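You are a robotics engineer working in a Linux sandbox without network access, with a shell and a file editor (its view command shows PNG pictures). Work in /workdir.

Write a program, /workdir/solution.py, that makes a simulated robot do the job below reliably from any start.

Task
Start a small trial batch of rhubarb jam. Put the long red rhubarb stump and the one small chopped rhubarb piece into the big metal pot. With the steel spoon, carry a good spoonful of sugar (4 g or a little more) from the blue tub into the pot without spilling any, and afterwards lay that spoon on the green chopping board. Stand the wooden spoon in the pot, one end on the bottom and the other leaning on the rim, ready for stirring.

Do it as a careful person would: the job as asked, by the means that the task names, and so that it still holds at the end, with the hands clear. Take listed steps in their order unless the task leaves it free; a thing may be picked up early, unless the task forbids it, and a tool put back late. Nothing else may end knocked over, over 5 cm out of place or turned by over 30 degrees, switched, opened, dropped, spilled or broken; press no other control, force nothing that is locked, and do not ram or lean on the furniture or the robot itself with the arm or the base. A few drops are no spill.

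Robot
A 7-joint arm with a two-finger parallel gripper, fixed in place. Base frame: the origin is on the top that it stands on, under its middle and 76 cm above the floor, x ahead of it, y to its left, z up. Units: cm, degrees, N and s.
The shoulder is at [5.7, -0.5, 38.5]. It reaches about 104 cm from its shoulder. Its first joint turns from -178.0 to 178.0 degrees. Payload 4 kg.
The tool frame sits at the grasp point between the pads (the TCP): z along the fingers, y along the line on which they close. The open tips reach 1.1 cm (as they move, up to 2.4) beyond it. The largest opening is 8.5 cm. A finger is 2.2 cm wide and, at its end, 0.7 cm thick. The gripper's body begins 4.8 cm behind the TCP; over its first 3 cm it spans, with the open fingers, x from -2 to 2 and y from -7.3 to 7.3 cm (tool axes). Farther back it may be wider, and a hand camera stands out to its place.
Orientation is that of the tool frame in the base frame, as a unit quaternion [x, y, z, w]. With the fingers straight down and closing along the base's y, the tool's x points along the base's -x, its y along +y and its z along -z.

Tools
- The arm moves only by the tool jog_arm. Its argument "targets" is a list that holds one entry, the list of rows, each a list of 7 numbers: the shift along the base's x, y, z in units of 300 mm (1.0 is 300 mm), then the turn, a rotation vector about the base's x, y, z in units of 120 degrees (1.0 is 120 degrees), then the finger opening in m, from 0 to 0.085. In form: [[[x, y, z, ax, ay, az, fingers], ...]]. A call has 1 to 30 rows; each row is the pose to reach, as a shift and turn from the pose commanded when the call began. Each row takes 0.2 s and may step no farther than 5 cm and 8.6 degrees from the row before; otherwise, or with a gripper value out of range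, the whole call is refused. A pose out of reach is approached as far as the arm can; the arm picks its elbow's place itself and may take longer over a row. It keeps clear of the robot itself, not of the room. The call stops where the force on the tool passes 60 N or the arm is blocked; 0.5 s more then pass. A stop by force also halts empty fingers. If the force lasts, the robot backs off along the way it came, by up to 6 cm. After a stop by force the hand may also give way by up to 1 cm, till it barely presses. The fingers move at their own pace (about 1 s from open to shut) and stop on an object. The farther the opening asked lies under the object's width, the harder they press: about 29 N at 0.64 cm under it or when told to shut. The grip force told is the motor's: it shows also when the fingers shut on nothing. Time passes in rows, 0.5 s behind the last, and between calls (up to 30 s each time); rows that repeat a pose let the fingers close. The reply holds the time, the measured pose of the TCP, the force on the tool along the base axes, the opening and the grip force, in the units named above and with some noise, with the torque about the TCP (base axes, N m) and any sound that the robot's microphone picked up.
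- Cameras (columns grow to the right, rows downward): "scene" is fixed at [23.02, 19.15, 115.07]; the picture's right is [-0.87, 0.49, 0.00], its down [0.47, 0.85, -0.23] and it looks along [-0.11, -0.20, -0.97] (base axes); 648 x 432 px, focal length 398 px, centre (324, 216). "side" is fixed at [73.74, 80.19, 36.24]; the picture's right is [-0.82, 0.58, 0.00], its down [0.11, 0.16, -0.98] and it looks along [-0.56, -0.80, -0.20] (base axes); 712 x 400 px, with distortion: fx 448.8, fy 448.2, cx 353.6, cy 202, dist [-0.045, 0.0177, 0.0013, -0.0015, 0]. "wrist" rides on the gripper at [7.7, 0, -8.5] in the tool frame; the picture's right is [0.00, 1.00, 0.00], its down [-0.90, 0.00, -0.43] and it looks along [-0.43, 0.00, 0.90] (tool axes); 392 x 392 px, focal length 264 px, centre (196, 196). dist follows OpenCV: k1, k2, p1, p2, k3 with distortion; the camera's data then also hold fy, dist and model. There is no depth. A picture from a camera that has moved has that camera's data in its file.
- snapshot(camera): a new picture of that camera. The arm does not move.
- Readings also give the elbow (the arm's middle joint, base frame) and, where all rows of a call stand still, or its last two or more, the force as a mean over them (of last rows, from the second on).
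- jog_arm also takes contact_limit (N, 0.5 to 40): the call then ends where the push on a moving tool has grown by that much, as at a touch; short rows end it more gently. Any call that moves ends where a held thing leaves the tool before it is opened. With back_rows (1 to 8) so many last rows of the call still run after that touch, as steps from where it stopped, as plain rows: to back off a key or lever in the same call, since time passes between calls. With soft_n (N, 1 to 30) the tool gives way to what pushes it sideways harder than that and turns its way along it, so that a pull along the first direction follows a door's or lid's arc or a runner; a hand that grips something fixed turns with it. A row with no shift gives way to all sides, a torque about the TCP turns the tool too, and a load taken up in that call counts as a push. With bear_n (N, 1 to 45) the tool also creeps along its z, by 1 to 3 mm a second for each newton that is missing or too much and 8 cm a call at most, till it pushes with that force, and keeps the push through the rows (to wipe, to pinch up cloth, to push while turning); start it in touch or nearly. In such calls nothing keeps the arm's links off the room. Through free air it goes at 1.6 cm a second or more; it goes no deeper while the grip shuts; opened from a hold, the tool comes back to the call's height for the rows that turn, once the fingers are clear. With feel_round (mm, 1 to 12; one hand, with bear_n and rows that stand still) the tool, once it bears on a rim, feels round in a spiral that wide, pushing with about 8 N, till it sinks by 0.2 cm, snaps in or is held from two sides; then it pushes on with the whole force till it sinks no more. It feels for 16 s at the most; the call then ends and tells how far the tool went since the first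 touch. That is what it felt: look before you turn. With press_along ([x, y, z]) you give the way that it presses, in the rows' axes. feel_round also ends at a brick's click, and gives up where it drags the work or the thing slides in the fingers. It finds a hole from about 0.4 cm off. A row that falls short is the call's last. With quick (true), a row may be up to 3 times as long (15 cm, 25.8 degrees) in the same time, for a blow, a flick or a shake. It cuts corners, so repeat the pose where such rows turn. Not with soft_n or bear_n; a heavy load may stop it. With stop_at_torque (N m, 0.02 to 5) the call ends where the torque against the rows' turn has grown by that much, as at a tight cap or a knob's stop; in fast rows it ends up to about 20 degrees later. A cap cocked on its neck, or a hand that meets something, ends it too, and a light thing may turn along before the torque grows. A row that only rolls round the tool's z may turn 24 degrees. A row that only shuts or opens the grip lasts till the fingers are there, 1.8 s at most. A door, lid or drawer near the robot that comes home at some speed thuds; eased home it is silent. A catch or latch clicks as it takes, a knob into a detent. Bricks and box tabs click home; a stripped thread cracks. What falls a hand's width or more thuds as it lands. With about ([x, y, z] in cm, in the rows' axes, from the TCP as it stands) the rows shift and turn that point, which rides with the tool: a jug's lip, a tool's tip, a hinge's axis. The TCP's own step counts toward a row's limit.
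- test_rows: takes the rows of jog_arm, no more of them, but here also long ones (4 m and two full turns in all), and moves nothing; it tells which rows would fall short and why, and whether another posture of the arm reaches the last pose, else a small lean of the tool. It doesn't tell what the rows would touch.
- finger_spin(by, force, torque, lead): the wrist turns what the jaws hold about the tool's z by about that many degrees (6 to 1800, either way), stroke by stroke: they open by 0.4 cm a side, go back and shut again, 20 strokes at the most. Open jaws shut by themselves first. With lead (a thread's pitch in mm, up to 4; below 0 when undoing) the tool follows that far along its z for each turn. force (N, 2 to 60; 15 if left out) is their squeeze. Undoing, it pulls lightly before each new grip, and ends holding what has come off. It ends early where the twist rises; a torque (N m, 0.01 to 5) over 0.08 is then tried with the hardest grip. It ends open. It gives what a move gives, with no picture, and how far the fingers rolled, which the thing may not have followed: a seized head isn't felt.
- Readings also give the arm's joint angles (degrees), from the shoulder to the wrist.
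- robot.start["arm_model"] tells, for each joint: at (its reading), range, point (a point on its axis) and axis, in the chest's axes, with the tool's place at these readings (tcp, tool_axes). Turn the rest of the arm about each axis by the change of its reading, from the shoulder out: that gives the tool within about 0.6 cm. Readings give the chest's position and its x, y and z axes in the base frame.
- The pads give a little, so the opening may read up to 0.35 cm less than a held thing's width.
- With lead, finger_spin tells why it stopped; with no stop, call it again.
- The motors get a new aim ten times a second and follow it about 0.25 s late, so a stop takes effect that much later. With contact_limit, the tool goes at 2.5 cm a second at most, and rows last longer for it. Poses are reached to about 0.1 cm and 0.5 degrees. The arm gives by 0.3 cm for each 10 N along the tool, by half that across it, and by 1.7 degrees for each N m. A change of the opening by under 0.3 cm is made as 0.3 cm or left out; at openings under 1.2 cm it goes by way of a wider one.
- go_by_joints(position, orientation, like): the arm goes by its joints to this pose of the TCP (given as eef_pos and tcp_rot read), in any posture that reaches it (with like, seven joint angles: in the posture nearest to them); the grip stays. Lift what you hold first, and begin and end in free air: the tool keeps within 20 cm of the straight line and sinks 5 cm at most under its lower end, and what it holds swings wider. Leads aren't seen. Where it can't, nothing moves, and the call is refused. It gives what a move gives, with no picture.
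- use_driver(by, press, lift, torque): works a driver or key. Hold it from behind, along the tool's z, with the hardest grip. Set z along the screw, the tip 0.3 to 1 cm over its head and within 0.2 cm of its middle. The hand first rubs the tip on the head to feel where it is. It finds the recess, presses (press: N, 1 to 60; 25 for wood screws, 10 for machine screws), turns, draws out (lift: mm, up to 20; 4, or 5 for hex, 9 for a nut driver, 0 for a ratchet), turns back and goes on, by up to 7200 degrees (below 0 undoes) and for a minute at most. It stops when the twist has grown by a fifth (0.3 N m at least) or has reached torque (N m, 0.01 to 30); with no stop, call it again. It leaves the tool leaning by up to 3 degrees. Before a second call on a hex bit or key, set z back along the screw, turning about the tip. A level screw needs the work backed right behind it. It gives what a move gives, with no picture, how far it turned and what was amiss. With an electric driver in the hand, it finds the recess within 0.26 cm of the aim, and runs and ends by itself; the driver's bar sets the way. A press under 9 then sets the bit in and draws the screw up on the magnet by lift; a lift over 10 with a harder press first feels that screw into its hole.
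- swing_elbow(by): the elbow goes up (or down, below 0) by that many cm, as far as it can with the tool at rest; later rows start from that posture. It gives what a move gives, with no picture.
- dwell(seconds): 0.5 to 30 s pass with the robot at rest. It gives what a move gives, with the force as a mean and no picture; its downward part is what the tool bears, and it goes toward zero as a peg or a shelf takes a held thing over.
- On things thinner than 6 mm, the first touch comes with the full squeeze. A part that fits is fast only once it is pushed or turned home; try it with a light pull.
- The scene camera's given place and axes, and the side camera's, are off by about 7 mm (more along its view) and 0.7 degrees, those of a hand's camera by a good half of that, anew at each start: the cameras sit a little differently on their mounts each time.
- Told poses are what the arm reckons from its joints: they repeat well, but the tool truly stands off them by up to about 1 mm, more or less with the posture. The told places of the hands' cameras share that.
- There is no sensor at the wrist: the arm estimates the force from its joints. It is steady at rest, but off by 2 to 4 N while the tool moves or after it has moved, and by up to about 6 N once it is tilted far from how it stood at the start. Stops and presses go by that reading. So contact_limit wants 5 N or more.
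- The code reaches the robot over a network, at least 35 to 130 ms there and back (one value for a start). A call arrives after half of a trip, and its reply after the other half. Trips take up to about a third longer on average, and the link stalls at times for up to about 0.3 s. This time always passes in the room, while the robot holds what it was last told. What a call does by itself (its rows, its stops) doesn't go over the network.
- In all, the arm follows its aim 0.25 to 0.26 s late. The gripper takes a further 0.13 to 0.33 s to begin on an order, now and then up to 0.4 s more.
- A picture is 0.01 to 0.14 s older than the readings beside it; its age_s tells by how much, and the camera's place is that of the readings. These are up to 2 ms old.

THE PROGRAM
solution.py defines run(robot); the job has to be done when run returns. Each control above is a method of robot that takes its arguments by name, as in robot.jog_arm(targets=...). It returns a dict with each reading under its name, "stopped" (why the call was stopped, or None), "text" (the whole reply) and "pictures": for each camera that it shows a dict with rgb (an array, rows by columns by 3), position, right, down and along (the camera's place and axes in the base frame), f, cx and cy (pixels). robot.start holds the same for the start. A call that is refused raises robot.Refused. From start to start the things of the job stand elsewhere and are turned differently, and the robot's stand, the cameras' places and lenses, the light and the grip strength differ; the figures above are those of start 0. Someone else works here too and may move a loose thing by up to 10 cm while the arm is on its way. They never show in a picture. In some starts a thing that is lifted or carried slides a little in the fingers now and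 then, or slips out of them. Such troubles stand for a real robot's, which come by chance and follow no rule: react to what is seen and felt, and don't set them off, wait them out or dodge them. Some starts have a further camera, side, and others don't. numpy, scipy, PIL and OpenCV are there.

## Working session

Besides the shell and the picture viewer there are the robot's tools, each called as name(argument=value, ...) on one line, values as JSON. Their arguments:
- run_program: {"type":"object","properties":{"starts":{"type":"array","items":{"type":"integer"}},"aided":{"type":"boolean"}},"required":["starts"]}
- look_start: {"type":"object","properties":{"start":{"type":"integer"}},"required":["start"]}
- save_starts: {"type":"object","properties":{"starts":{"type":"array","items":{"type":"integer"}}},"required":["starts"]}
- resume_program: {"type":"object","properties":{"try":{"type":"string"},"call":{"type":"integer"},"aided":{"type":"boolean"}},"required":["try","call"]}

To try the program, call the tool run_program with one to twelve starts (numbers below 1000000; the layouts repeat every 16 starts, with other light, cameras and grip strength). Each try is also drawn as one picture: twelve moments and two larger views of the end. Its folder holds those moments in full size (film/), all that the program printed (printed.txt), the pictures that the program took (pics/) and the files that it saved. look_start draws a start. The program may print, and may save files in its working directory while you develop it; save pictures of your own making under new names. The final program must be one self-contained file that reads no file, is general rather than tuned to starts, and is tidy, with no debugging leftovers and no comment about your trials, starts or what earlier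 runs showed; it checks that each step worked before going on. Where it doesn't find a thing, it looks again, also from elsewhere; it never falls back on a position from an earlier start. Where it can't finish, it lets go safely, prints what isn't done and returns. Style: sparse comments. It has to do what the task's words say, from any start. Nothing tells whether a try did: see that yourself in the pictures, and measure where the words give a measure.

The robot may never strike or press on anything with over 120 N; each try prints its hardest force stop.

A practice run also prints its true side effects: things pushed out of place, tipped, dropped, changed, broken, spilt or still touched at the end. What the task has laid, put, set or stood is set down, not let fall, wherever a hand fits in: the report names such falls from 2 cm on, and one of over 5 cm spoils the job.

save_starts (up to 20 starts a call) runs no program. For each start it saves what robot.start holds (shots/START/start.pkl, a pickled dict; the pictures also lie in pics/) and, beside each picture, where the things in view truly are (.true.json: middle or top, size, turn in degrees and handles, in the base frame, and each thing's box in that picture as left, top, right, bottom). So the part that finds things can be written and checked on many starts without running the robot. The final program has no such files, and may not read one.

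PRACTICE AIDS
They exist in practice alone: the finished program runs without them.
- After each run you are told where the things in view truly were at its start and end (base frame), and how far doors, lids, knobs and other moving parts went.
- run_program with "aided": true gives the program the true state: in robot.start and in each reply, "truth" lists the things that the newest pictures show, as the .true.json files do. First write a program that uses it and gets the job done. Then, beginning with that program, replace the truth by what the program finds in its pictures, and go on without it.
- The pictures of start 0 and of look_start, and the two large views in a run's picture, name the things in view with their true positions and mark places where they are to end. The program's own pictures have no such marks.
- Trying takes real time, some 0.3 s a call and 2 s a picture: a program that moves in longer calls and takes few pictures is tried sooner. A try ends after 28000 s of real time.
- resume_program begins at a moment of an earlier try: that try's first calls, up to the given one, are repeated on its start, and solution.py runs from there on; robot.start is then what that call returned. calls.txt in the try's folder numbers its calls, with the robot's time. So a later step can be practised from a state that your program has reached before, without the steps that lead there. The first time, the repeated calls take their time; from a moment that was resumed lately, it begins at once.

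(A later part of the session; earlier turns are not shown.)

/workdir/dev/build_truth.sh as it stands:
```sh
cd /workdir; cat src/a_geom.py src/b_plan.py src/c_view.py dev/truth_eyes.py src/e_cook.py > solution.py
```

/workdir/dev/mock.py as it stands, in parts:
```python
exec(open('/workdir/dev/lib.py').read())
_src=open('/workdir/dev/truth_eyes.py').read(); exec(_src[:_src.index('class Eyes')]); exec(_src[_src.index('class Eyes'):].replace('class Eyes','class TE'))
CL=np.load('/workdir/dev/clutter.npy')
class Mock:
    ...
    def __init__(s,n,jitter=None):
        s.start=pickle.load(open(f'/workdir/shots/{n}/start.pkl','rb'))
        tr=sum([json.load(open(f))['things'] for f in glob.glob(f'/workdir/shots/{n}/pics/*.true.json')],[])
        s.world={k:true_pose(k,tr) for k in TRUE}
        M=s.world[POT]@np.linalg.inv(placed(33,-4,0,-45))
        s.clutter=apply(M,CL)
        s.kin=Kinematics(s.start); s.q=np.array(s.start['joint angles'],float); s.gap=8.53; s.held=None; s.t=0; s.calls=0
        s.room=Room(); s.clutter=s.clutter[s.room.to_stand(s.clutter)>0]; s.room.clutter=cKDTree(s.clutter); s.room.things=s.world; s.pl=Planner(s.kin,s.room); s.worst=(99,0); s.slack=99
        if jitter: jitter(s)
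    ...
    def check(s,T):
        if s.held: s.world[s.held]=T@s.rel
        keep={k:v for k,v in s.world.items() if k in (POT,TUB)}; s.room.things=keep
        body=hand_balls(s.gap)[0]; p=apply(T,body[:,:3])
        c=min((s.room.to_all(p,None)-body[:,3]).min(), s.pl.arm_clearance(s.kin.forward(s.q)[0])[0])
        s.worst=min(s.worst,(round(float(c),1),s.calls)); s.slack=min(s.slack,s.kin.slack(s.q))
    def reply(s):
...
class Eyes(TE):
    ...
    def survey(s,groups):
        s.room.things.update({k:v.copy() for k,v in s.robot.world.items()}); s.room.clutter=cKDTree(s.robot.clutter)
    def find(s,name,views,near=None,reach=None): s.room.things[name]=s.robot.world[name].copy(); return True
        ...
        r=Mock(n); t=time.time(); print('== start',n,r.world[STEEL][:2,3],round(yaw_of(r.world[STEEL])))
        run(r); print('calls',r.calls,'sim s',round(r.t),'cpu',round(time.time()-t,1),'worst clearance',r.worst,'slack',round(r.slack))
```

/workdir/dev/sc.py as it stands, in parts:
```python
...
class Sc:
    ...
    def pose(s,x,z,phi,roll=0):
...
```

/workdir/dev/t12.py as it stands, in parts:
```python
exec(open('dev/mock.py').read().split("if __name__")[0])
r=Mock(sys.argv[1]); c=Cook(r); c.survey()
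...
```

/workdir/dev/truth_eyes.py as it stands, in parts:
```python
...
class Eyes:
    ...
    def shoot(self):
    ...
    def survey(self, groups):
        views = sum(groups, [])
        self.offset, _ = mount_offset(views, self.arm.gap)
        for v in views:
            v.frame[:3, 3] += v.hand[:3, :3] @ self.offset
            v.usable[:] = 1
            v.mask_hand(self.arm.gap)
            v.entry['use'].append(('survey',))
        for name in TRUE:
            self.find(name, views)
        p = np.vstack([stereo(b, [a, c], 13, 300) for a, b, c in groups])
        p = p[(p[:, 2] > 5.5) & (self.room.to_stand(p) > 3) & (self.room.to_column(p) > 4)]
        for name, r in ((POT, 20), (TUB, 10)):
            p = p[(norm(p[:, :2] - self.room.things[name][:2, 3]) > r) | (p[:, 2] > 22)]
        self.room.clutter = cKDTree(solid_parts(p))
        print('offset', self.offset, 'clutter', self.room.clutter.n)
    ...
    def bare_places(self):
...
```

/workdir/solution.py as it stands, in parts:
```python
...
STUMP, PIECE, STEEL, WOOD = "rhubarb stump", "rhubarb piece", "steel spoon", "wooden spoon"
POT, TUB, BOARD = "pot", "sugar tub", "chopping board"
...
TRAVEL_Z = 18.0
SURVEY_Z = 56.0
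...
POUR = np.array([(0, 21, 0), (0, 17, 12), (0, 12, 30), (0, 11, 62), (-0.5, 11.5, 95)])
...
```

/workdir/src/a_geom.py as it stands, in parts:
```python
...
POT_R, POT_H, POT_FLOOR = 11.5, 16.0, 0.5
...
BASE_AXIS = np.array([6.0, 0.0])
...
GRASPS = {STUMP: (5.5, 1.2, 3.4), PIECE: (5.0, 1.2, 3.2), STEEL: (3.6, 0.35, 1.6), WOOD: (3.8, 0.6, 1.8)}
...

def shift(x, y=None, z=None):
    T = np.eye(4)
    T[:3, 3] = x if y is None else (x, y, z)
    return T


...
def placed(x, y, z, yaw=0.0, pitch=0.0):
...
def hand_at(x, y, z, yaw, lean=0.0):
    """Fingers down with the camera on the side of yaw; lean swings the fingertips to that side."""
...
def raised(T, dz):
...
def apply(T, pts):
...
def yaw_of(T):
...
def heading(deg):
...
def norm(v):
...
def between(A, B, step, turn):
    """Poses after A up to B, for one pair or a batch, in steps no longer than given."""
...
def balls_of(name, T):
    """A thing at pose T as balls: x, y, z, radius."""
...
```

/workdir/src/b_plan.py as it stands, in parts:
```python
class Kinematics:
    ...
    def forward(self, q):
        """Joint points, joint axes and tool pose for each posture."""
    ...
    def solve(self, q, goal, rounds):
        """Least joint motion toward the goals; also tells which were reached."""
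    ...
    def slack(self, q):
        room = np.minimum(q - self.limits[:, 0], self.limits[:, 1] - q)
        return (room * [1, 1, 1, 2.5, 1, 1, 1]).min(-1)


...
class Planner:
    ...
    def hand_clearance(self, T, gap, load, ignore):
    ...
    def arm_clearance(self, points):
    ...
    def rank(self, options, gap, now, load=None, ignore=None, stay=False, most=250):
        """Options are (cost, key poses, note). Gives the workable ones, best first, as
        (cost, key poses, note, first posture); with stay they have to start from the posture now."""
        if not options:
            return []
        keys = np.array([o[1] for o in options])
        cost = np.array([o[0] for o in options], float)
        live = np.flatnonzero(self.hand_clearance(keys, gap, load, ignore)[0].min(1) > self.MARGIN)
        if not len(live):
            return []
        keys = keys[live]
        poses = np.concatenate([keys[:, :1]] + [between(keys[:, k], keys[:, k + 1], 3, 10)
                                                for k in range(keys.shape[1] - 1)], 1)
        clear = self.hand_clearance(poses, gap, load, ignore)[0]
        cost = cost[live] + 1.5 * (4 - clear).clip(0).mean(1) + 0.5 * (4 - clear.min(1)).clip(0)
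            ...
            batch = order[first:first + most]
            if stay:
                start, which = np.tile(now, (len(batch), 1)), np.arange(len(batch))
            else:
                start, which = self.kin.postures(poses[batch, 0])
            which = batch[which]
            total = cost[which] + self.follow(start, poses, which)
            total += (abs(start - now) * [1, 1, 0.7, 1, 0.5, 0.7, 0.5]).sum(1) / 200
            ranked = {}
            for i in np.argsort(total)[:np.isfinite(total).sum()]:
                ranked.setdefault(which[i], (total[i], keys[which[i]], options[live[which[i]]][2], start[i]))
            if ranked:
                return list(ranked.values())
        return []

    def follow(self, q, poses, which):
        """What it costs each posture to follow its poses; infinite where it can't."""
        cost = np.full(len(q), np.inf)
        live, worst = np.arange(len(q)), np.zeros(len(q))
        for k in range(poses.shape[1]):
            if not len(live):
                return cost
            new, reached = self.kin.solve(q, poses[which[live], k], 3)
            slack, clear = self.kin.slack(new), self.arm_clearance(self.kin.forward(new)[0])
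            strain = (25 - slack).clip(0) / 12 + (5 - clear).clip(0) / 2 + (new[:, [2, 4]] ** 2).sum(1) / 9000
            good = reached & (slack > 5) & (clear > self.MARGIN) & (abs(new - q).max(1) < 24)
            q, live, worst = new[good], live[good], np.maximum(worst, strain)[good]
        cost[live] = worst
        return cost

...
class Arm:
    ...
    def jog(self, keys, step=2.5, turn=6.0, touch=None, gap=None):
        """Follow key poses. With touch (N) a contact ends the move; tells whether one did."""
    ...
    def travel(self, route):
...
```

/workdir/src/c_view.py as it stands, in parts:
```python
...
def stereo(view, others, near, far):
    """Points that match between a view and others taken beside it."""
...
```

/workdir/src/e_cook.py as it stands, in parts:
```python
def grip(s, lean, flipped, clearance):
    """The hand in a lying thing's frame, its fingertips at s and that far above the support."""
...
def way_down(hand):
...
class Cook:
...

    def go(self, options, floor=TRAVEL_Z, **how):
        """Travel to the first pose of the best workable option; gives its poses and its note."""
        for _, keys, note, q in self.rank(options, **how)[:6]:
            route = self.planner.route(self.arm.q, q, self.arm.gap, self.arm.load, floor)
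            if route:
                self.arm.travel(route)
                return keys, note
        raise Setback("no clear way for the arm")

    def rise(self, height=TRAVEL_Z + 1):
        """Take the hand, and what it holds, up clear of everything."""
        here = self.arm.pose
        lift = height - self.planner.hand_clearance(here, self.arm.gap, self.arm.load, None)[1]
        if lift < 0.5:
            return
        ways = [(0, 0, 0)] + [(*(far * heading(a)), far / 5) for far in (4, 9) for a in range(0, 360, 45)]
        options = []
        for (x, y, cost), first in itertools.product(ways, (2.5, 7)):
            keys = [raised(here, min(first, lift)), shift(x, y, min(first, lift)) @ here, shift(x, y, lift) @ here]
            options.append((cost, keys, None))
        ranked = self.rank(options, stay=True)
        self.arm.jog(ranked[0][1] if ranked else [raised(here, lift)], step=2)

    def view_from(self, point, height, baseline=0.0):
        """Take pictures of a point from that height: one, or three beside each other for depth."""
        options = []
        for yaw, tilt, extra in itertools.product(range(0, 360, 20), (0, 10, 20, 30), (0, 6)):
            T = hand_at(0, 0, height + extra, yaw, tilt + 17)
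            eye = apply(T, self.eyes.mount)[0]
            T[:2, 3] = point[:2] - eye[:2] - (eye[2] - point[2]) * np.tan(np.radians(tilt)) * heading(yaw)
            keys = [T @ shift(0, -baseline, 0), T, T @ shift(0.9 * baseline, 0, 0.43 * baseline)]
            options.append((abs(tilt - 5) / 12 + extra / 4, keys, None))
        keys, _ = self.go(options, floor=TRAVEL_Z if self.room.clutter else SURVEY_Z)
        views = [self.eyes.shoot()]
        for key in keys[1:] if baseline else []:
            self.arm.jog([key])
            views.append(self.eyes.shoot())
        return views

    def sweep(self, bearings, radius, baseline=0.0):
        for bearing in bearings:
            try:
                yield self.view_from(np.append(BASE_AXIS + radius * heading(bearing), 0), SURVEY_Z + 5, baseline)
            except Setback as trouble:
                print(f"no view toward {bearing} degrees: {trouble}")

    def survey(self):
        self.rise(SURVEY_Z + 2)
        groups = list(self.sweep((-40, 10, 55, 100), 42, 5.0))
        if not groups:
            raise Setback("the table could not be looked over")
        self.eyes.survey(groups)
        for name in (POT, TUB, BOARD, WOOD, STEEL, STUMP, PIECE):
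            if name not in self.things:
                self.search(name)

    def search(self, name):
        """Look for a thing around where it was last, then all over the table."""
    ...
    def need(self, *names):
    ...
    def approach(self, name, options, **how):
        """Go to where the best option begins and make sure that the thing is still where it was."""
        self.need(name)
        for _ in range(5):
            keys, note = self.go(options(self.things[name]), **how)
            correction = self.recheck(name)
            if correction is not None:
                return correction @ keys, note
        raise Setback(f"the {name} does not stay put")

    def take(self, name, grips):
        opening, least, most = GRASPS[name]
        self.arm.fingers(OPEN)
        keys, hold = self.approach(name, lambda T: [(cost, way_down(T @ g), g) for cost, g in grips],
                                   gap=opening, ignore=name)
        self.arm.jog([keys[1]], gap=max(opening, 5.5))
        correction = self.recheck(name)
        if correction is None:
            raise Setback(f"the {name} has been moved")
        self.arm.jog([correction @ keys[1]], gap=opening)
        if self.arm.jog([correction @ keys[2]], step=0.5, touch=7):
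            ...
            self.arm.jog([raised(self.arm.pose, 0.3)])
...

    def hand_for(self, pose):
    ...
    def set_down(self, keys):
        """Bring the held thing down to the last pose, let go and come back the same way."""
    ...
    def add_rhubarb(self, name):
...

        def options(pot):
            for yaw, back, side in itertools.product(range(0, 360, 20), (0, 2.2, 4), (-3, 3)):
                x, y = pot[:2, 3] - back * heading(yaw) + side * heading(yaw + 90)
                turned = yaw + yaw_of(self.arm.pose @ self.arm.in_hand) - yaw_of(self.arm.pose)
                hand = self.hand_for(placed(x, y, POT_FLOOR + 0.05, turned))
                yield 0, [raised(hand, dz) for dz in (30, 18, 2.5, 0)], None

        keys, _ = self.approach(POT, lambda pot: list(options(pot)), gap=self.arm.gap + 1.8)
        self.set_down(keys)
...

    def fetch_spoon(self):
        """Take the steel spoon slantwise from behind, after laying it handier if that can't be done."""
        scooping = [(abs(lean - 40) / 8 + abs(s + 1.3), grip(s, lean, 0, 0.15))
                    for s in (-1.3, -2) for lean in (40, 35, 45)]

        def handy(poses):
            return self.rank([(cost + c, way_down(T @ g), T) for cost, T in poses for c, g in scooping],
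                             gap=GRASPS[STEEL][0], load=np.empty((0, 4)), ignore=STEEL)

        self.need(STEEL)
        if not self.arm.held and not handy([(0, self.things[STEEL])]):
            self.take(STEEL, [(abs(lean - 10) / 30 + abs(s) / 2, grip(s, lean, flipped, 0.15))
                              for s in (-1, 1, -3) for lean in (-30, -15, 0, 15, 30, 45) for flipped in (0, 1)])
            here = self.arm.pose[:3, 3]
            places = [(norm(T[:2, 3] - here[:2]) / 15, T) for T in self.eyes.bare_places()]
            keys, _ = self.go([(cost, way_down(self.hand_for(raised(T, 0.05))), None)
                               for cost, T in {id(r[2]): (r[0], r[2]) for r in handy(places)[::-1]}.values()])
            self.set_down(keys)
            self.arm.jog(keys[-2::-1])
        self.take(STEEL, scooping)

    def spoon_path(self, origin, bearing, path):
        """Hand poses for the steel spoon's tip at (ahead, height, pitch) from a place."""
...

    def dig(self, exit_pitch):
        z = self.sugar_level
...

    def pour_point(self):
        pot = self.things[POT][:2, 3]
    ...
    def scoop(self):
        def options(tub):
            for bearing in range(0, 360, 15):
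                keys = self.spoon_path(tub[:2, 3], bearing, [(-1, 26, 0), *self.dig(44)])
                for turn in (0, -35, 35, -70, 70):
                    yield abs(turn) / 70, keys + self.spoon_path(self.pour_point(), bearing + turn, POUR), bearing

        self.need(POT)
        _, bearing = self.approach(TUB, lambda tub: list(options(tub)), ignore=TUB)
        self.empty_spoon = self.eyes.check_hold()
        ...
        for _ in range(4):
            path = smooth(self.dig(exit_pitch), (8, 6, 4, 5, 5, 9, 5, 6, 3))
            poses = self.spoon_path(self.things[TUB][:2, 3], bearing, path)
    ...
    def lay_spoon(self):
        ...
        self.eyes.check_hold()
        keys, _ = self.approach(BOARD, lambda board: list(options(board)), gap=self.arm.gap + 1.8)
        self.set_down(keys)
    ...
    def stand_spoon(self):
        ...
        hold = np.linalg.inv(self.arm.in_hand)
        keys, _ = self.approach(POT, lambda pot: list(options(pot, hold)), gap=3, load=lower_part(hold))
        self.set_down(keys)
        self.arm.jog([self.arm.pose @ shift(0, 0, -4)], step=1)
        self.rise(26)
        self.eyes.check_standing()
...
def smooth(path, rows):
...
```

```bash
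cd /workdir; python - <<'E'
s=open('src/b_plan.py').read()
s=s.replace("[1, 1, 1, 2.5, 1, 1, 1]","[1, 1, 1, 5, 1, 1, 1]").replace("(abs(new - q).max(1) < 24)","(abs(new - q).max(1) < 32)")
open('src/b_plan.py','w').write(s)
s=open('src/e_cook.py').read()
a=s.index("    def dig(self"); b=s.index("    def pour_point")
s=s[:a]+'''    def dig(self, exit_pitch, high):
        z = self.sugar_level
        steeper = max(0, 5 * (9.5 - z))
        level = (2.5, 19.5 + 1.5 * high, 0)
        return np.array([level, (2, 18 + high, 22), (1, 17 + high / 2, 45), (-1.2, z + 1.5, 62 + steeper / 2),
                         (-0.3, z - 1.2, 58 + steeper), (2.1, z - 2.1, 50 + steeper),
                         (3.3, z - 1.8, exit_pitch + steeper), (3.3, z + 2.5, exit_pitch),
                         (3.1, 13.7 + high / 4, 30), (2.8, 16 + high, 14), level])

'''+s[b:]
s=s.replace('''            for bearing in range(0, 360, 15):
                keys = self.spoon_path(tub[:2, 3], bearing, [(-1, 26, 0), *self.dig(44)])
                for turn in (0, -35, 35, -70, 70):
                    yield abs(turn) / 70, keys + self.spoon_path(self.pour_point(), bearing + turn, POUR), bearing
''','''            for bearing, high in itertools.product(range(0, 360, 15), (0, 8)):
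                keys = self.spoon_path(tub[:2, 3], bearing, [(0, 25 + high, 0), *self.dig(44, high)])
                for turn in (0, -40, 40, -80, 80):
                    pouring = self.spoon_path(self.pour_point(), bearing + turn, POUR)
                    yield abs(turn) / 70 + high / 4, keys + pouring, (bearing, high)
''').replace("_, bearing = self.approach(TUB","_, (bearing, high) = self.approach(TUB").replace("smooth(self.dig(exit_pitch), (8, 6, 4, 5, 5, 9, 5, 6, 3))","smooth(self.dig(exit_pitch, high), (5, 5, 6, 4, 5, 5, 10, 4, 5, 6))")
a=s.index("    def view_from"); b=s.index("    def sweep")
s=s[:a]+'''    def view_from(self, point, height, baseline=0.0, slant=5):
        """Take pictures of a point from that height: one, or three beside each other for depth."""
        options = []
        for yaw, tilt, extra in itertools.product(range(0, 360, 20), slant + np.array([-5, 5, 15]), (0, 6)):
            T = hand_at(0, 0, height + extra, yaw, tilt + 17)
            eye = apply(T, self.eyes.mount)[0]
            T[:2, 3] = point[:2] - eye[:2] - (eye[2] - point[2]) * np.tan(np.radians(tilt)) * heading(yaw)
            keys = [T @ shift(0, -baseline, 0), T, T @ shift(0.9 * baseline, 0, 0.43 * baseline)]
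            options.append((abs(tilt - slant) / 12 + extra / 4, keys, None))
        keys, _ = self.go(options, floor=TRAVEL_Z if self.room.clutter else SURVEY_Z)
        views = [self.eyes.shoot()]
        for key in keys[1:] if baseline else []:
            self.arm.jog([key])
            views.append(self.eyes.shoot())
        return views

'''+s[b:]
s=s.replace('''        for name in (POT, TUB, BOARD, WOOD, STEEL, STUMP, PIECE):
            if name not in self.things:
                self.search(name)
''','''        self.need(POT, TUB, BOARD, WOOD, STEEL, STUMP, PIECE)
        for name in (STEEL, BOARD):
            groups.append(self.view_from(self.things[name][:3, 3] + [0, 0, 28], SURVEY_Z + 7, 6.0, 45))
        self.eyes.map_clutter(groups)
''')
open('src/e_cook.py','w').write(s)
s=open('dev/truth_eyes.py').read()
s=s.replace("        p = np.vstack([stereo(b","    def map_clutter(self, groups):\n        p = np.vstack([stereo(b")
open('dev/truth_eyes.py','w').write(s)
s=open('dev/mock.py').read()
s=s.replace("; s.room.clutter=cKDTree(s.robot.clutter)","\n    def map_clutter(s,g): s.room.clutter=cKDTree(s.robot.clutter)")
open('dev/mock.py','w').write(s)
E
(python dev/mock.py 0 1 2 3 4 5 6 7 > /tmp/m1.txt 2>&1 &) ; python dev/mock.py 8 9 10 11 12 13 14 15 > /tmp/m2.txt 2>&1; sleep 10; cat /tmp/m1.txt /tmp/m2.txt | grep -v ' done$' | uniq -c; grep -c 'NOT' /tmp/m1.txt /tmp/m2.txt
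```

```text
      1 == start 0 [-4.  26.6] -90
      6 setback: no clear way for the arm
      1 about 6.0 g of sugar on the spoon
      1 calls 167 sim s 417 cpu 5.4 worst clearance (-4.6, 133) slack 6
      1 == start 1 [ 5.4 27.1] 72
      6 setback: no clear way for the arm
      1 about 6.0 g of sugar on the spoon
      1 calls 178 sim s 438 cpu 5.7 worst clearance (-6.9, 139) slack 5
      1 == start 2 [ 5.  32.2] -132
      6 setback: no clear way for the arm
      1 about 6.0 g of sugar on the spoon
      6 setback: no clear way for the arm
      1 calls 151 sim s 371 cpu 4.5 worst clearance (-7.0, 131) slack 6
      1 == start 3 [ 6.2 27.6] -83
      6 setback: no clear way for the arm
      1 about 6.0 g of sugar on the spoon
      6 setback: no clear way for the arm
      1 calls 153 sim s 373 cpu 4.7 worst clearance (-6.8, 127) slack -3
      1 == start 4 [22.9  1.4] -175
      6 setback: no clear way for the arm
      1 about 6.0 g of sugar on the spoon
      1 calls 160 sim s 388 cpu 4.8 worst clearance (1.1, 104) slack -3
      1 == start 5 [10.9 34.5] 80
      6 setback: no clear way for the arm
      1 about 6.0 g of sugar on the spoon
      6 setback: no clear way for the arm
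      1 calls 166 sim s 401 cpu 5.6 worst clearance (-2.5, 140) slack 6
      1 == start 6 [13.7 27.6] -90
      6 setback: no clear way for the arm
      1 about 6.0 g of sugar on the spoon
      6 setback: no clear way for the arm
      1 calls 149 sim s 357 cpu 4.1 worst clearance (-6.8, 133) slack -7
      1 == start 7 [-4.9 36.8] -160
      1 about 6.0 g of sugar on the spoon
      1 calls 113 sim s 315 cpu 6.8 worst clearance (0.1, 111) slack 5
      1 == start 8 [ 1.6 35.3] 106
      1 about 6.0 g of sugar on the spoon
      1 calls 114 sim s 312 cpu 6.9 worst clearance (0.1, 112) slack -9
      1 == start 9 [ 1.9 38.2] -11
     12 setback: no clear way for the arm
      1 calls 78 sim s 209 cpu 62.9 worst clearance (0.1, 76) slack 6
      1 == start 10 [ 6.2 27.3] 128
      6 setback: no clear way for the arm
      1 about 6.0 g of sugar on the spoon
      1 calls 179 sim s 438 cpu 7.1 worst clearance (-4.5, 140) slack 5
      1 == start 11 [ 5.3 28.3] -37
      6 setback: no clear way for the arm
      1 about 6.0 g of sugar on the spoon
      6 setback: no clear way for the arm
      1 calls 152 sim s 375 cpu 5.6 worst clearance (-6.5, 133) slack 5
      1 == start 12 [ 9.1 33.7] 163
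      6 setback: no clear way for the arm
      1 about 6.0 g of sugar on the spoon
      1 calls 165 sim s 406 cpu 5.0 worst clearance (1.0, 160) slack 5
      1 == start 13 [ 7.7 35.7] -128
      6 setback: no clear way for the arm
      1 about 6.0 g of sugar on the spoon
      1 calls 169 sim s 416 cpu 5.1 worst clearance (-6.9, 127) slack 6
      1 == start 14 [ 5.  39.7] 176
      1 about 6.0 g of sugar on the spoon
      1 calls 115 sim s 328 cpu 6.0 worst clearance (0.1, 113) slack 5
      1 == start 15 [ 4.  31.1] -33
      6 setback: no clear way for the arm
      1 about 6.0 g of sugar on the spoon
      1 calls 168 sim s 419 cpu 4.8 worst clearance (-6.8, 134) slack 6
/tmp/m1.txt:11
/tmp/m2.txt:8
```

```bash
cd /workdir; cat > dev/t13.py <<'E'
exec(open('dev/mock.py').read().split("if __name__")[0])
def dbg(self,options,gap,now,load=None,ignore=None,stay=False):
    out=orig(self,options,gap,now,load,ignore,stay)
    if not out and options:
        keys=np.array([o[1] for o in options]); cl=self.hand_clearance(keys,gap,load,ignore)[0]
        print('EMPTY',len(options),'best per key',cl.max(0),'best',cl[cl.min(1).argmax()],'live',(cl.min(1)>1).sum())
    elif out: print('rank',len(options),len(out),round(out[0][0],2),out[0][1][0][:3,3],round(yaw_of(out[0][1][0])),out[0][3].round())
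    return out
orig=Planner.rank; Planner.rank=dbg
def rt(self,*a):
    o=oroute(self,*a); print('   route',None if o is None else len(o)); return o
oroute=Planner.route; Planner.route=rt
r=Mock(sys.argv[1]); c=Cook(r)
for f,a in ((c.survey,()),(c.add_rhubarb,(STUMP,)),(c.add_rhubarb,(PIECE,)),(c.add_sugar,()),(c.lay_spoon,()),(c.stand_spoon,()))[:int(sys.argv[2])]:
    try: f(*a); print(f.__name__,'ok',r.worst,r.slack)
    except Setback as e: print(f.__name__,e)
E
python dev/t13.py 12 1;python dev/t13.py 0 1
```

```text
rank 34 14 2.91 [ 39.84 -12.8   47.39] -180 [  32.   10.   64.   93.   -9.   83. -147.]
rank 108 23 1.61 [ 29.29 -13.14  61.  ] -40 [ 13. -24.  13.  92.  22.  90. -36.]
   route 1
rank 108 27 0.77 [30.92  6.53 61.  ] 20 [ 37. -26.  11.  93.   8.  86.  -5.]
   route 1
rank 108 19 0.78 [22.53 19.79 61.  ] 80 [ 57. -22.  16.  91. -11.  89.  37.]
   route 1
rank 108 7 2.89 [16.54 20.   61.  ] 140 [122. -33.  52.  88.  -9.  99.  66.]
   route 1
EMPTY 108 best per key [66.81 66.81 69.58] best [64.9  64.9  69.58] live 108
survey no clear way for the arm
rank 34 2 4.04 [45.17  8.17 53.06] 180 [-33.  24. -68.  81.  22.  89. 147.]
rank 108 23 2.03 [ 29.36 -13.11  61.  ] -40 [ 13. -24.  13.  92.  22.  90. -36.]
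   route 2
rank 108 27 0.77 [30.93  6.61 61.  ] 20 [ 38. -26.  11.  93.   8.  86.  -6.]
   route 1
rank 108 19 0.78 [22.47 19.83 61.  ] 80 [ 57. -22.  16.  91. -11.  89.  37.]
   route 1
rank 108 7 2.88 [16.47 19.97 61.  ] 140 [122. -33.  52.  88.  -9.  99.  66.]
   route 1
EMPTY 108 best per key [64.9  64.9  69.58] best [64.9  64.9  66.39] live 108
survey no clear way for the arm
```

```bash
cd /workdir; python - <<'E'
s=open('src/e_cook.py').read()
s=s.replace('''        for name in (STEEL, BOARD):
            groups.append(self.view_from(self.things[name][:3, 3] + [0, 0, 28], SURVEY_Z + 7, 6.0, 45))
''','')
s=s.replace("def view_from(self, point, height, baseline=0.0, slant=5):","def view_from(self, point, height, baseline=0.0):")
s=s.replace("slant + np.array([-5, 5, 15]), (0, 6))","(0, 10, 20), (0, 6))").replace("abs(tilt - slant) / 12 + extra / 4","abs(tilt - 10) / 12 + extra / 4")
s=s.replace("SURVEY_Z + 5, baseline","SURVEY_Z + 8, baseline")
s=s.replace("groups = list(self.sweep((-40, 10, 55, 100), 42, 5.0))","groups = [*self.sweep((-30, 15, 55, 90), 62, 5.0), *self.sweep((105, 55, -10), 36, 5.0)]")
open('src/e_cook.py','w').write(s)
E
python dev/t13.py 12 1;python dev/t13.py 9 4; python dev/t13.py 8 6
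```

```text
rank 34 14 2.91 [ 39.84 -12.8   47.39] -180 [  32.   10.   64.   93.   -9.   83. -147.]
rank 108 16 0.96 [ 50.41 -16.81  64.  ] -40 [-13.   7.   0.  62.  12.  87. -25.]
   route 1
rank 108 16 0.49 [50.3   9.37 64.  ] 40 [  0.   6.   0.  63. -17.  90.  37.]
   route 1
rank 108 12 0.98 [33.91 35.65 64.  ] 80 [ -8.  14. -68.  62.   2.  88.  24.]
   route 1
rank 108 7 0.85 [ 9.87 45.49 64.  ] 120 [ 31.  14. -60.  60.  -2.  90.  32.]
   route 1
rank 108 2 3.86 [10.26 24.61 64.  ] 160 [143. -21.  58.  75.  -9. 109.  72.]
   route 2
rank 108 9 1.55 [19.   14.35 64.  ] 80 [ 79. -32.  19.  87.   1.  98.  20.]
   route 1
rank 108 16 0.96 [25.22 -1.35 64.  ] 0 [  9. -31.   4.  88.   4.  96.  -3.]
   route 1
survey ok (2.1, 15) 5.223558372557832
rank 34 4 3.87 [42.56 17.63 52.11] 180 [-16.  22. -61.  82.  20.  87. 135.]
rank 108 16 0.78 [ 46.14 -20.74  64.  ] -20 [-31.   3.   0.  67.  -5.  84.  10.]
   route 1
rank 108 16 0.44 [50.22  9.44 64.  ] 40 [  1.   6.   0.  64. -17.  89.  36.]
   route 1
rank 108 12 0.98 [33.81 35.66 64.  ] 80 [ -8.  14. -68.  62.   2.  88.  23.]
   route 1
rank 108 7 0.85 [ 9.78 45.43 64.  ] 120 [ 31.  14. -60.  60.  -2.  90.  32.]
   route 1
rank 108 2 3.92 [10.23 24.51 64.  ] 160 [142. -21.  58.  75.  -9. 109.  72.]
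   route 2
rank 108 9 1.55 [18.89 14.36 64.  ] 80 [ 79. -32.  19.  87.   1.  98.  20.]
   route 1
rank 108 16 0.96 [25.21 -1.24 64.  ] 0 [ 10. -31.   4.  88.   5.  96.  -4.]
   route 1
survey ok (2.0, 15) 6.260172125024113
rank 8 7 0.89 [40.  23.3 21.9] 104 [ 34.  28.   0. 109.  -0.  43.  70.]
   route 1
rank 34 33 0.0 [40.  23.3 10.4] 104 [ 34.  51.   0. 113.  -0.  15.  70.]
rank 108 36 3.64 [ 33.24 -12.71  33.15] 40 [-25.   4.   0. 117.  -0.  59.  65.]
   route 1
add_rhubarb ok (1.1, 41) 6.260172125024113
rank 16 5 1.7 [32.2 29.3 21.9] -55 [  48.   26.    0.  112.   -0.   42. -103.]
   route 1
rank 34 29 0.0 [32.2 29.3 10.4] -55 [  48.   51.    0.  117.   -0.   12. -103.]
rank 108 17 3.57 [36.34 -7.35 33.15] -100 [-14.   6.   0. 115.  -0.  59. -86.]
   route 1
add_rhubarb ok (1.1, 41) 6.260172125024113
rank 108 87 0.48 [ 25.84 -24.82  24.  ] -160 [ -31.   27.    0.  114.   24.   59. -145.]
   route 1
rank 6 5 5.23 [-9.69 40.45 21.16] -11 [ 160.   67.   68.   81.  -23.   83. -107.]
rank 6 5 5.23 [-9.69 40.45 21.16] -11 [ 160.   67.   68.   81.  -23.   83. -107.]
   route None
   route None
   route None
   route None
   route None
add_sugar no clear way for the arm
EMPTY 34 best per key [34.72 42.7  39.99] best [34.72 38.23 35.26] live 34
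rank 108 16 1.22 [ 50.49 -16.68  64.  ] -40 [-13.   7.   0.  62.  12.  87. -25.]
   route 1
rank 108 16 0.48 [50.19  9.47 64.  ] 40 [  1.   6.   0.  64. -17.  89.  36.]
   route 1
rank 108 12 0.99 [33.76 35.66 64.  ] 80 [ -8.  14. -69.  62.   2.  88.  23.]
   route 1
rank 108 7 0.85 [ 9.75 45.4  64.  ] 120 [ 31.  14. -61.  60.  -2.  90.  32.]
   route 1
rank 108 2 3.94 [10.23 24.46 64.  ] 160 [142. -21.  58.  75.  -9. 109.  72.]
   route 2
rank 108 9 1.55 [18.85 14.36 64.  ] 80 [ 79. -32.  19.  87.   1.  98.  20.]
   route 1
rank 108 16 0.97 [25.2 -1.2 64. ] 0 [ 10. -31.   4.  88.   5.  96.  -5.]
   route 1
survey ok (2.0, 15) -9.19925910426143
rank 8 7 0.89 [40.  23.3 21.9] 104 [ 34.  28.   0. 109.  -0.  43.  70.]
   route 1
rank 34 33 0.0 [40.  23.3 10.4] 104 [ 34.  51.   0. 113.  -0.  15.  70.]
rank 108 36 3.64 [ 33.24 -12.71  33.15] 40 [-25.   4.   0. 117.  -0.  59.  65.]
   route 1
add_rhubarb ok (1.1, 41) -9.19925910426143
rank 16 5 1.7 [32.2 29.3 21.9] -55 [  48.   26.    0.  112.   -0.   42. -103.]
   route 1
rank 34 29 0.0 [32.2 29.3 10.4] -55 [  48.   51.    0.  117.   -0.   12. -103.]
rank 108 17 3.57 [36.34 -7.35 33.15] -100 [-14.   6.   0. 115.  -0.  59. -86.]
   route 1
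add_rhubarb ok (1.1, 41) -9.19925910426143
rank 108 87 0.48 [ 25.86 -24.86  24.  ] -160 [ -31.   27.    0.  114.   24.   59. -145.]
   route 1
EMPTY 6 best per key [-3.22 -0.24 -0.4 ] best [-3.22 -0.24 -0.4 ] live 0
rank 36 21 2.94 [ 1.32 36.26 21.  ] 106 [ 54.  43. -65. 117.  49.  54. -40.]
   route 2
rank 34 28 0.75 [ 1.32 36.26  9.5 ] 106 [ 70.  61. -40. 121.  83.  34. -67.]
rank 1380 149 2.04 [10.23 34.1  21.16] 150 [  9.  48. -59. 128.  -1.  24.  94.]
rank 58 51 3.08 [-0.87 40.5  21.05] 150 [ 61.  45. -61. 108.  48.  57.   6.]
   route 1
rank 6 6 1.68 [10.23 34.1  21.21] 150 [  9.  48. -59. 128.  -1.  24.  94.]
   route 2
rank 34 26 0.39 [ 2.43 38.59  9.71] 150 [ 34.  75. -40. 126.   4.  -9.  97.]
rank 240 60 3.03 [ 26.67 -16.33  26.51] -135 [  26.   29.   41.  123.   18.   57. -134.]
   route None
   route 2
about 6.0 g of sugar on the spoon
rank 19 8 2.09 [ 11.1  -31.9   21.01] 45 [-129.   52.  -45.  100.    6.   68.  129.]
add_sugar ok (1.1, 41) -9.19925910426143
rank 130 26 1.86 [37.56 21.18 22.01] 91 [-38.  47. -60. 128.  -1.  17.  83.]
   route 2
lay_spoon ok (1.1, 41) -9.19925910426143
rank 48 1 5.36 [ 33.   -12.63  39.66] 90 [ 25.  11.   0. 125.  49.  81.  39.]
rank 48 3 5.12 [ 33.   -11.84  39.25] -90 [ 87.  46. 102. 126.   8.  51. -81.]
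rank 48 3 3.54 [ 33.   -12.04  39.86] 90 [ 15.   1.   0. 120.  39.  74.  59.]
rank 48 3 5.53 [ 32.4  -11.23  38.88] -105 [  54.   31.   38.  118.   38.   81. -140.]
EMPTY 48 best per key [10.19  0.64 -0.71 -1.29] best [ 9.39 -0.36 -0.71 -1.29] live 0
rank 48 3 5.15 [ 33.   -12.04  39.86] -90 [-100.  -41.  -70.  118.   -7.   57.  -59.]
rank 5 3 8.02 [33.23 13.   21.17] 180 [ -7.  32. -38. 116.  15.  53. 140.]
   route 2
rank 34 20 0.26 [29.61 13.    9.67] 180 [  9.  55. -18. 125.  32.  18. 127.]
rank 48 3 5.2 [ 32.4  -11.23  38.88] -105 [  54.   31.   38.  118.   38.   81. -140.]
   route 2
rank 34 30 0.23 [ 32.65 -10.31  22.84] -105 [  44.   57.   28.  122.   30.   47. -154.]
stand_spoon ok (0.1, 114) -9.19925910426143
```

```bash
cd /workdir; python - <<'E'
s=open('src/b_plan.py').read()
a=s.index("            ranked = {}\n"); b=s.index("        return []\n\n    def follow")
s=s[:a]+'''            ranked = [(total[i], keys[which[i]], options[live[which[i]]][2], start[i])
                      for i in np.argsort(total)[:np.isfinite(total).sum()]]
            if ranked:
                return ranked
'''+s[b:]
open('src/b_plan.py','w').write(s)
s=open('src/e_cook.py').read()
a=s.index("    def go(self"); b=s.index("    def rise(")
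s=s[:a]+'''    def go(self, options, floor=TRAVEL_Z, limit=np.inf, **how):
        """Travel to the first pose of the best workable option; gives its poses and its note."""
        barred = []
        for cost, keys, note, q in self.rank(options, **how):
            if cost > limit or len(barred) > 7:
                break
            if any(abs(q - other).max() < 30 for other in barred):
                continue
            route = self.planner.route(self.arm.q, q, self.arm.gap, self.arm.load, floor)
            if route:
                self.arm.travel(route)
                return keys, note
            barred.append(q)
        raise NoWay("no clear way for the arm")

'''+s[b:]
s=s.replace('''        self.rise(SURVEY_Z + 2)
''','''        here = self.arm.pose
        out = here[:2, 3] - BASE_AXIS
        top = shift(*out * min(0, 40 / norm(out) - 1), SURVEY_Z + 5 - here[2, 3]) @ here
        self.arm.jog([raised(here, (top[2, 3] - here[2, 3]) / 2), top], step=4)
''')
s=s.replace("self.sweep((105, 55, -10), 36, 5.0)","self.sweep((80, 30, -25), 38, 5.0)")
s=s.replace('''    def take(self, name, grips):
        opening''','''    def take(self, name, grips, limit=np.inf):
        opening''').replace("gap=opening, ignore=name)","gap=opening, ignore=name, limit=limit)")
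s=s.replace('''                hand = self.hand_for(placed(x, y, POT_FLOOR + 0.05, turned))
                yield 0, [raised(hand, dz) for dz in (30, 18, 2.5, 0)], None

        keys, _ = self.approach(POT, lambda pot: list(options(pot)), gap=self.arm.gap + 1.8)''','''                place = placed(x, y, POT_FLOOR + 0.05, turned)
                crowding = (9 - norm(balls_of(name, place)[:, :2] - spare).min()).clip(0)
                yield crowding / 2, [raised(self.hand_for(place), dz) for dz in (30, 18, 2.5, 0)], None

        keys, _ = self.approach(POT, options, gap=self.arm.gap + 1.8)''')
s=s.replace('''        def options(pot):
            for yaw, back''','''        def options(pot):
            outward = pot[:2, 3] - BASE_AXIS
            spare = pot[:2, 3] + 6.5 * outward / norm(outward)
            for yaw, back''').replace("(0, 2.2, 4), (-3, 3))","(1, 2, 3), (-2.8, 2.8))")
s=s.replace("self.go(options(self.things[name]), **how)","self.go(list(options(self.things[name])), **how)")
s=s.replace("lambda tub: list(options(tub))","options").replace("lambda board: list(options(board))","options").replace("lambda pot: list(options(pot, hold))","lambda pot: options(pot, hold)")
a=s.index("    def fetch_spoon"); b=s.index("    def spoon_path")
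s=s[:a]+'''    def fetch_spoon(self):
        """Take the steel spoon slantwise from behind, after laying it handier if that can't be done."""
        scooping = [(abs(lean - 40) / 8 + abs(s + 1.3), grip(s, lean, 0, 0.15))
                    for s in (-1.3, -2) for lean in (40, 35, 45)]
        try:
            return self.take(STEEL, scooping, limit=5)
        except NoWay:
            self.take(STEEL, [(abs(lean - 10) / 30 + abs(s) / 2, grip(s, lean, flipped, 0.15))
                              for s in (-1, 1, -3) for lean in (-30, -15, 0, 15, 30, 45) for flipped in (0, 1)])
        places = self.eyes.bare_places()
        handy = self.rank([(norm(T[:2, 3] - self.arm.pose[:2, 3]) / 15, way_down(T @ scooping[0][1]), k)
                           for k, T in enumerate(places)], gap=GRASPS[STEEL][0], load=np.empty((0, 4)))
        costs = {k: cost for cost, _, k, _ in handy[::-1]}
        keys, _ = self.go([(2 * cost, way_down(self.hand_for(raised(places[k], 0.05))), None)
                           for k, cost in costs.items()])
        self.set_down(keys)
        self.arm.jog(keys[-2::-1])
        self.take(STEEL, scooping)

'''+s[b:]
s=s.replace("        self.arm.jog([self.arm.pose @ shift(0, 0, -4)], step=1)\n","")
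open('src/e_cook.py','w').write(s)
s=open('src/a_geom.py').read()
s=s.replace('''def shift(''','''class NoWay(Setback):
    """The arm can't get there."""


def shift(''',1)
open('src/a_geom.py','w').write(s)
E
cat > dev/mockall.sh <<'E'
cd /workdir; export OMP_NUM_THREADS=1 OPENBLAS_NUM_THREADS=1
python dev/mock.py 0 1 2 3 4 5 6 7 > /tmp/m1.txt 2>&1 &
python dev/mock.py 8 9 10 11 12 13 14 15 > /tmp/m2.txt 2>&1; wait; cat /tmp/m1.txt /tmp/m2.txt | grep -v '[a-z] done$' | grep -v '^about' | uniq -c
E
sh dev/mockall.sh
```

```text
      1 == start 0 [-4.  26.6] -90
      1 calls 102 sim s 278 cpu 5.2 worst clearance (1.0, 98) slack -1
      1 == start 1 [ 5.4 27.1] 72
      1 calls 116 sim s 306 cpu 4.6 worst clearance (1.4, 41) slack 2
      1 == start 2 [ 5.  32.2] -132
      1 calls 117 sim s 311 cpu 4.9 worst clearance (1.1, 0) slack 5
      1 == start 3 [ 6.2 27.6] -83
      1 calls 117 sim s 312 cpu 5.0 worst clearance (1.4, 54) slack 1
      1 == start 4 [22.9  1.4] -175
      1 calls 99 sim s 284 cpu 4.5 worst clearance (1.1, 53) slack 2
      1 == start 5 [10.9 34.5] 80
      1 calls 115 sim s 302 cpu 4.9 worst clearance (1.4, 54) slack -1
      1 == start 6 [13.7 27.6] -90
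      1 calls 118 sim s 318 cpu 5.1 worst clearance (1.4, 56) slack -8
      1 == start 7 [-4.9 36.8] -160
      1 calls 114 sim s 305 cpu 5.0 worst clearance (1.4, 54) slack 1
      1 == start 8 [ 1.6 35.3] 106
      1 calls 114 sim s 301 cpu 4.9 worst clearance (1.4, 54) slack 3
      1 == start 9 [ 1.9 38.2] -11
      1 calls 117 sim s 329 cpu 5.0 worst clearance (1.4, 54) slack 0
      1 == start 10 [ 6.2 27.3] 128
      1 calls 115 sim s 305 cpu 4.4 worst clearance (1.4, 40) slack -1
      1 == start 11 [ 5.3 28.3] -37
      1 calls 119 sim s 316 cpu 5.0 worst clearance (1.4, 54) slack 2
      1 == start 12 [ 9.1 33.7] 163
      1 calls 102 sim s 276 cpu 3.4 worst clearance (1.4, 41) slack 3
      1 == start 13 [ 7.7 35.7] -128
      1 calls 116 sim s 313 cpu 4.7 worst clearance (1.4, 41) slack 3
      1 == start 14 [ 5.  39.7] 176
      1 calls 116 sim s 308 cpu 4.7 worst clearance (1.4, 54) slack 2
      1 == start 15 [ 4.  31.1] -33
      6 setback: no clear way for the arm
      1 the sugar into the pot NOT done
      6 setback: no clear way for the arm
      1 the steel spoon onto the board NOT done
      1 calls 219 sim s 496 cpu 37.5 worst clearance (1.0, 215) slack 1
```

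```bash
cd /workdir; python dev/t13.py 15 4 | tail -22; python - <<'E'
import re
s=open('/workdir/dev/mock.py').read()
s=s.replace("s.slack=min(s.slack,s.kin.slack(s.q))","s.slack=min(s.slack,(round(float(s.kin.slack(s.q))),s.calls,s.q.round().tolist()))").replace("s.slack=99","s.slack=(99,)").replace("round(r.slack)","r.slack")
open('/workdir/dev/mock.py','w').write(s)
E
python dev/mock.py 6 0 5 10| grep calls
```

```text
rank 108 793 3.32 [ 30.07 -14.5   33.15] 80 [-31.   2.   0. 120.  -0.  58. 111.]
   route 1
add_rhubarb ok (1.6, 41) 1.0724653765974494
rank 16 22 1.79 [32.2 24.3 21.9] -55 [ 43.  22.   0. 119.  -0.  39. -98.]
   route 1
rank 34 29 0.0 [32.2 24.3 10.4] -55 [ 43.  50.   0. 124.  -0.   7. -97.]
rank 108 339 3.78 [33.5  -9.93 33.15] -140 [ -20.    3.    0.  118.   -0.   59. -120.]
   route 1
add_rhubarb ok (1.1, 55) 1.0724653765974494
rank 108 623 0.46 [ 25.3 -27.1  24. ] -140 [ -31.   23.    0.  121.   34.   50. -134.]
   route 1
EMPTY 6 best per key [16.04  7.59  3.49] best [13.71  7.59  3.49] live 6
rank 36 32 3.7 [ 5.03 30.43 21.2 ] 147 [ 38.  25. -50. 134.  14.  23.  50.]
   route 2
rank 34 24 0.3 [ 1.99 32.4   9.7 ] 147 [ 78.  54.  -9. 137.  22. -18.  44.]
rank 236 84 2.01 [10.23 34.1  21.16] 150 [  9.  48. -59. 128.  -1.  24.  94.]
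rank 47 51 9.54 [ 1.23 32.   21.25] -180 [ 51.  28. -43. 125.   7.  33.  83.]
   route 1
rank 6 8 4.36 [-11.81  32.    21.21] 0 [  -6.  -65. -109.   95.  -23.   74. -101.]
   route None
   route None
add_sugar no clear way for the arm
calls 118 sim s 318 cpu 4.9 worst clearance (1.4, 56) slack (-8, 0, [130.0, -34.0, 83.0, 52.0, 42.0, 125.0, 159.0])
calls 102 sim s 278 cpu 5.3 worst clearance (1.0, 98) slack (-1, 0, [-19.0, 25.0, -65.0, 49.0, 25.0, 118.0, 149.0])
calls 115 sim s 302 cpu 4.9 worst clearance (1.4, 54) slack (-1, 0, [-15.0, 24.0, -64.0, 49.0, 25.0, 118.0, 145.0])
calls 115 sim s 305 cpu 4.7 worst clearance (1.4, 40) slack (-1, 0, [-18.0, 24.0, -63.0, 49.0, 24.0, 118.0, 149.0])
```

```bash
cd /workdir; cat > dev/t14.py <<'E'
exec(open('dev/mock.py').read().split("if __name__")[0])
for n in sorted(os.listdir('shots'),key=int):
    try: r=Mock(n)
    except Exception as e: print(n,e); continue
    r.room.things={}
    here=r.T; out=here[:2,3]-BASE_AXIS
    res=[]
    for lean in (0,20):
        top=shift(*out*min(0,47/norm(out)-1),61-here[2,3])@here
        top[:3,:3]=Rot.from_rotvec(np.radians(lean)*np.array([out[1],-out[0],0])/norm(out)).as_matrix()@top[:3,:3]
        keys=[here,raised(here,(61-here[2,3])/2),top]
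        poses=np.concatenate([between(a,b,2,5)[0] for a,b in zip(keys,keys[1:])])
        q=r.q[None]; c=[];sl=[]
        for P in poses:
            q=r.kin.solve(q,P[None],4)[0]; sl.append(r.kin.slack(q)[0])
            c.append((r.pl.hand_clearance(P,8.5,None,None)[0],r.pl.arm_clearance(r.kin.forward(q)[0])[0]))
        res.append((np.min(c,0),round(min(sl))))
    print(n,here[:3,3].round(),r.q.round(),r.pl.hand_clearance(here,8.5,None,None)[0].round(1),res)
E
python dev/t14.py
```

```text
0 [45.  8. 46.] [-33.  24. -68.  81.  22.  89. 147.] 25.7 [(array([26.59, 16.11]), -1), (array([24.9 ,  5.58]), 10)]
1 [42. 18. 47.] [  4.  15. -29.  80.   7.  87. 147.] 27.2 [(array([27.42, 10.07]), 2), (array([21.71,  3.93]), 17)]
2 [19. 32. 48.] [ 67.   5.  -0.  88.   0.  87. 113.] 3.7 [(array([4.66, 1.08]), 5), (array([4.66, 1.6 ]), 18)]
3 [50. -9. 38.] [  20.   26.   49.   86.  -19.   77. -150.] 28.7 [(array([28.97, 12.49]), -5), (array([28.97,  5.13]), 14)]
4 [47. 22. 37.] [  6.  27. -34.  83.  15.  75. 139.] 30.7 [(array([30.97, 14.56]), -5), (array([26.59,  8.64]), 21)]
5 [45. 11. 48.] [-27.  23. -67.  78.  21.  93. 143.] 27.0 [(array([27.79, 15.98]), -1), (array([23.92,  5.64]), 13)]
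6 [45. -7. 41.] [117. -45.  81.  92.  44.  95. 145.] 24.1 [(array([24.54, 17.96]), -8), (array([24.54, 17.39]), 9)]
7 [ 43. -15.  47.] [  10.   14.   43.   82.  -10.   88. -148.] 27.0 [(array([27.82,  9.69]), 1), (array([27.82,  3.81]), 16)]
8 [43. 33. 38.] [ 39.  27.  -4.  76.   2.  77. 137.] 9.0 [(array([9.27, 9.1 ]), -5), (array([9.27, 4.19]), 19)]
9 [43. 18. 45.] [-16.  22. -61.  82.  20.  87. 135.] 26.5 [(array([27.34, 15.26]), -1), (array([21.74,  5.34]), 16)]
10 [47.  9. 40.] [-28.  28. -63.  88.  25.  80. 143.] 25.5 [(array([25.93, 16.27]), -2), (array([25.93,  9.01]), 16)]
11 [42. 19. 39.] [ -0.  18. -38.  92.  12.  74. 140.] 25.1 [(array([25.47, 11.34]), 1), (array([21.24,  4.16]), 23)]
12 [ 40. -13.  45.] [  32.   10.   64.   93.   -9.   83. -147.] 22.2 [(array([22.94,  5.37]), 3), (array([22.94,  4.08]), 2)]
13 [40. 15. 39.] [-16.  16. -50.  98.  12.  72. 143.] 21.1 [(array([21.51, 10.66]), 3), (array([19.3 , -0.33]), 11)]
14 [ 44. -13.  43.] [   0.   13.   24.   88.   -5.   81. -156.] 25.2 [(array([25.86,  9.71]), 2), (array([25.86,  3.62]), 13)]
15 [43. 18. 46.] [ -8.  20. -49.  80.  15.  86. 140.] 27.3 [(array([27.98, 13.66]), 0), (array([22.24,  5.15]), 16)]
16 [46.  2. 37.] [-43.  29. -69.  95.  28.  76. 150.] 23.1 [(array([23.4 , 16.44]), -1), (array([23.4 ,  8.23]), 6)]
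17 [34. 31. 44.] [ 44.  15.  -4.  84.   1.  82. 132.] 9.7 [(array([9.88, 4.32]), 1), (array([9.88, 3.42]), 19)]
18 [23. 30. 46.] [ 61.   4.  -0.  92.   0.  84. 119.] 2.9 [(array([3.92, 1.84]), 5), (array([3.92, 2.44]), 19)]
19 [42. 35. 41.] [ 44.  26.  -1.  72.   1.  82. 135.] 7.1 [(array([7.79, 8.06]), -5), (array([7.79, 3.58]), 17)]
20 [40. 36. 43.] [ 47.  25.   2.  69.  -1.  86. 134.] 32.8 [(array([27.67,  6.87]), -5), (array([21.2 ,  3.12]), 14)]
21 [46.  2. 48.] [-45.  32. -86.  79.  33.  97. 145.] 26.2 [(array([27.06, 17.2 ]), -4), (array([26.83, 15.61]), 9)]
22 [20. 32. 44.] [ 65.   5.  -1.  94.   0.  81. 115.] 1.9 [(array([2.45, 1.32]), 5), (array([2.45, 1.95]), 21)]
23 [45.  8. 45.] [-33.  24. -66.  83.  22.  87. 147.] 25.3 [(array([25.97, 16.06]), -1), (array([25.03,  5.33]), 9)]
100 [46.  5. 45.] [-41.  36. -90.  83.  37.  96. 136.] 25.3 [(array([26.17, 17.33]), -5), (array([25.88, 16.35]), 9)]
1001 [21. 31. 41.] [ 64.   6.  -1.  99.   0.  75. 116.] 2.2 [(array([1.86, 1.46]), 5), (array([1.86, 2.05]), 24)]
20002 [33. 32. 47.] [ 51.  14.   3.  78.  -1.  87. 132.] 5.6 [(array([6.33, 3.09]), 1), (array([6.33, 2.67]), 16)]
54324 [51.  4. 42.] [-32.  32. -64.  79.  29.  86. 149.] 28.9 [(array([29.41, 17.  ]), -6), (array([29.41, 14.14]), 14)]
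77781 [43. -9. 41.] [  33.   14.   61.   96.  -13.   77. -150.] 22.0 [(array([22.47,  5.9 ]), 2), (array([22.47,  3.88]), 0)]
123463 [45. -9. 46.] [   0.   12.   18.   83.   -4.   86. -163.] 26.0 [(array([26.86,  9.4 ]), 2), (array([26.86,  3.54]), 8)]
300003 [41. 17. 38.] [ -9.  20. -48.  95.  15.  72. 138.] 23.7 [(array([24.06, 12.5 ]), 1), (array([20.86,  3.16]), 20)]
999990 [46.  1. 38.] [128. -42.  87.  97.  42.  87. 135.] 23.2 [(array([23.54, 17.34]), -6), (array([23.54, 16.97]), 14)]
```

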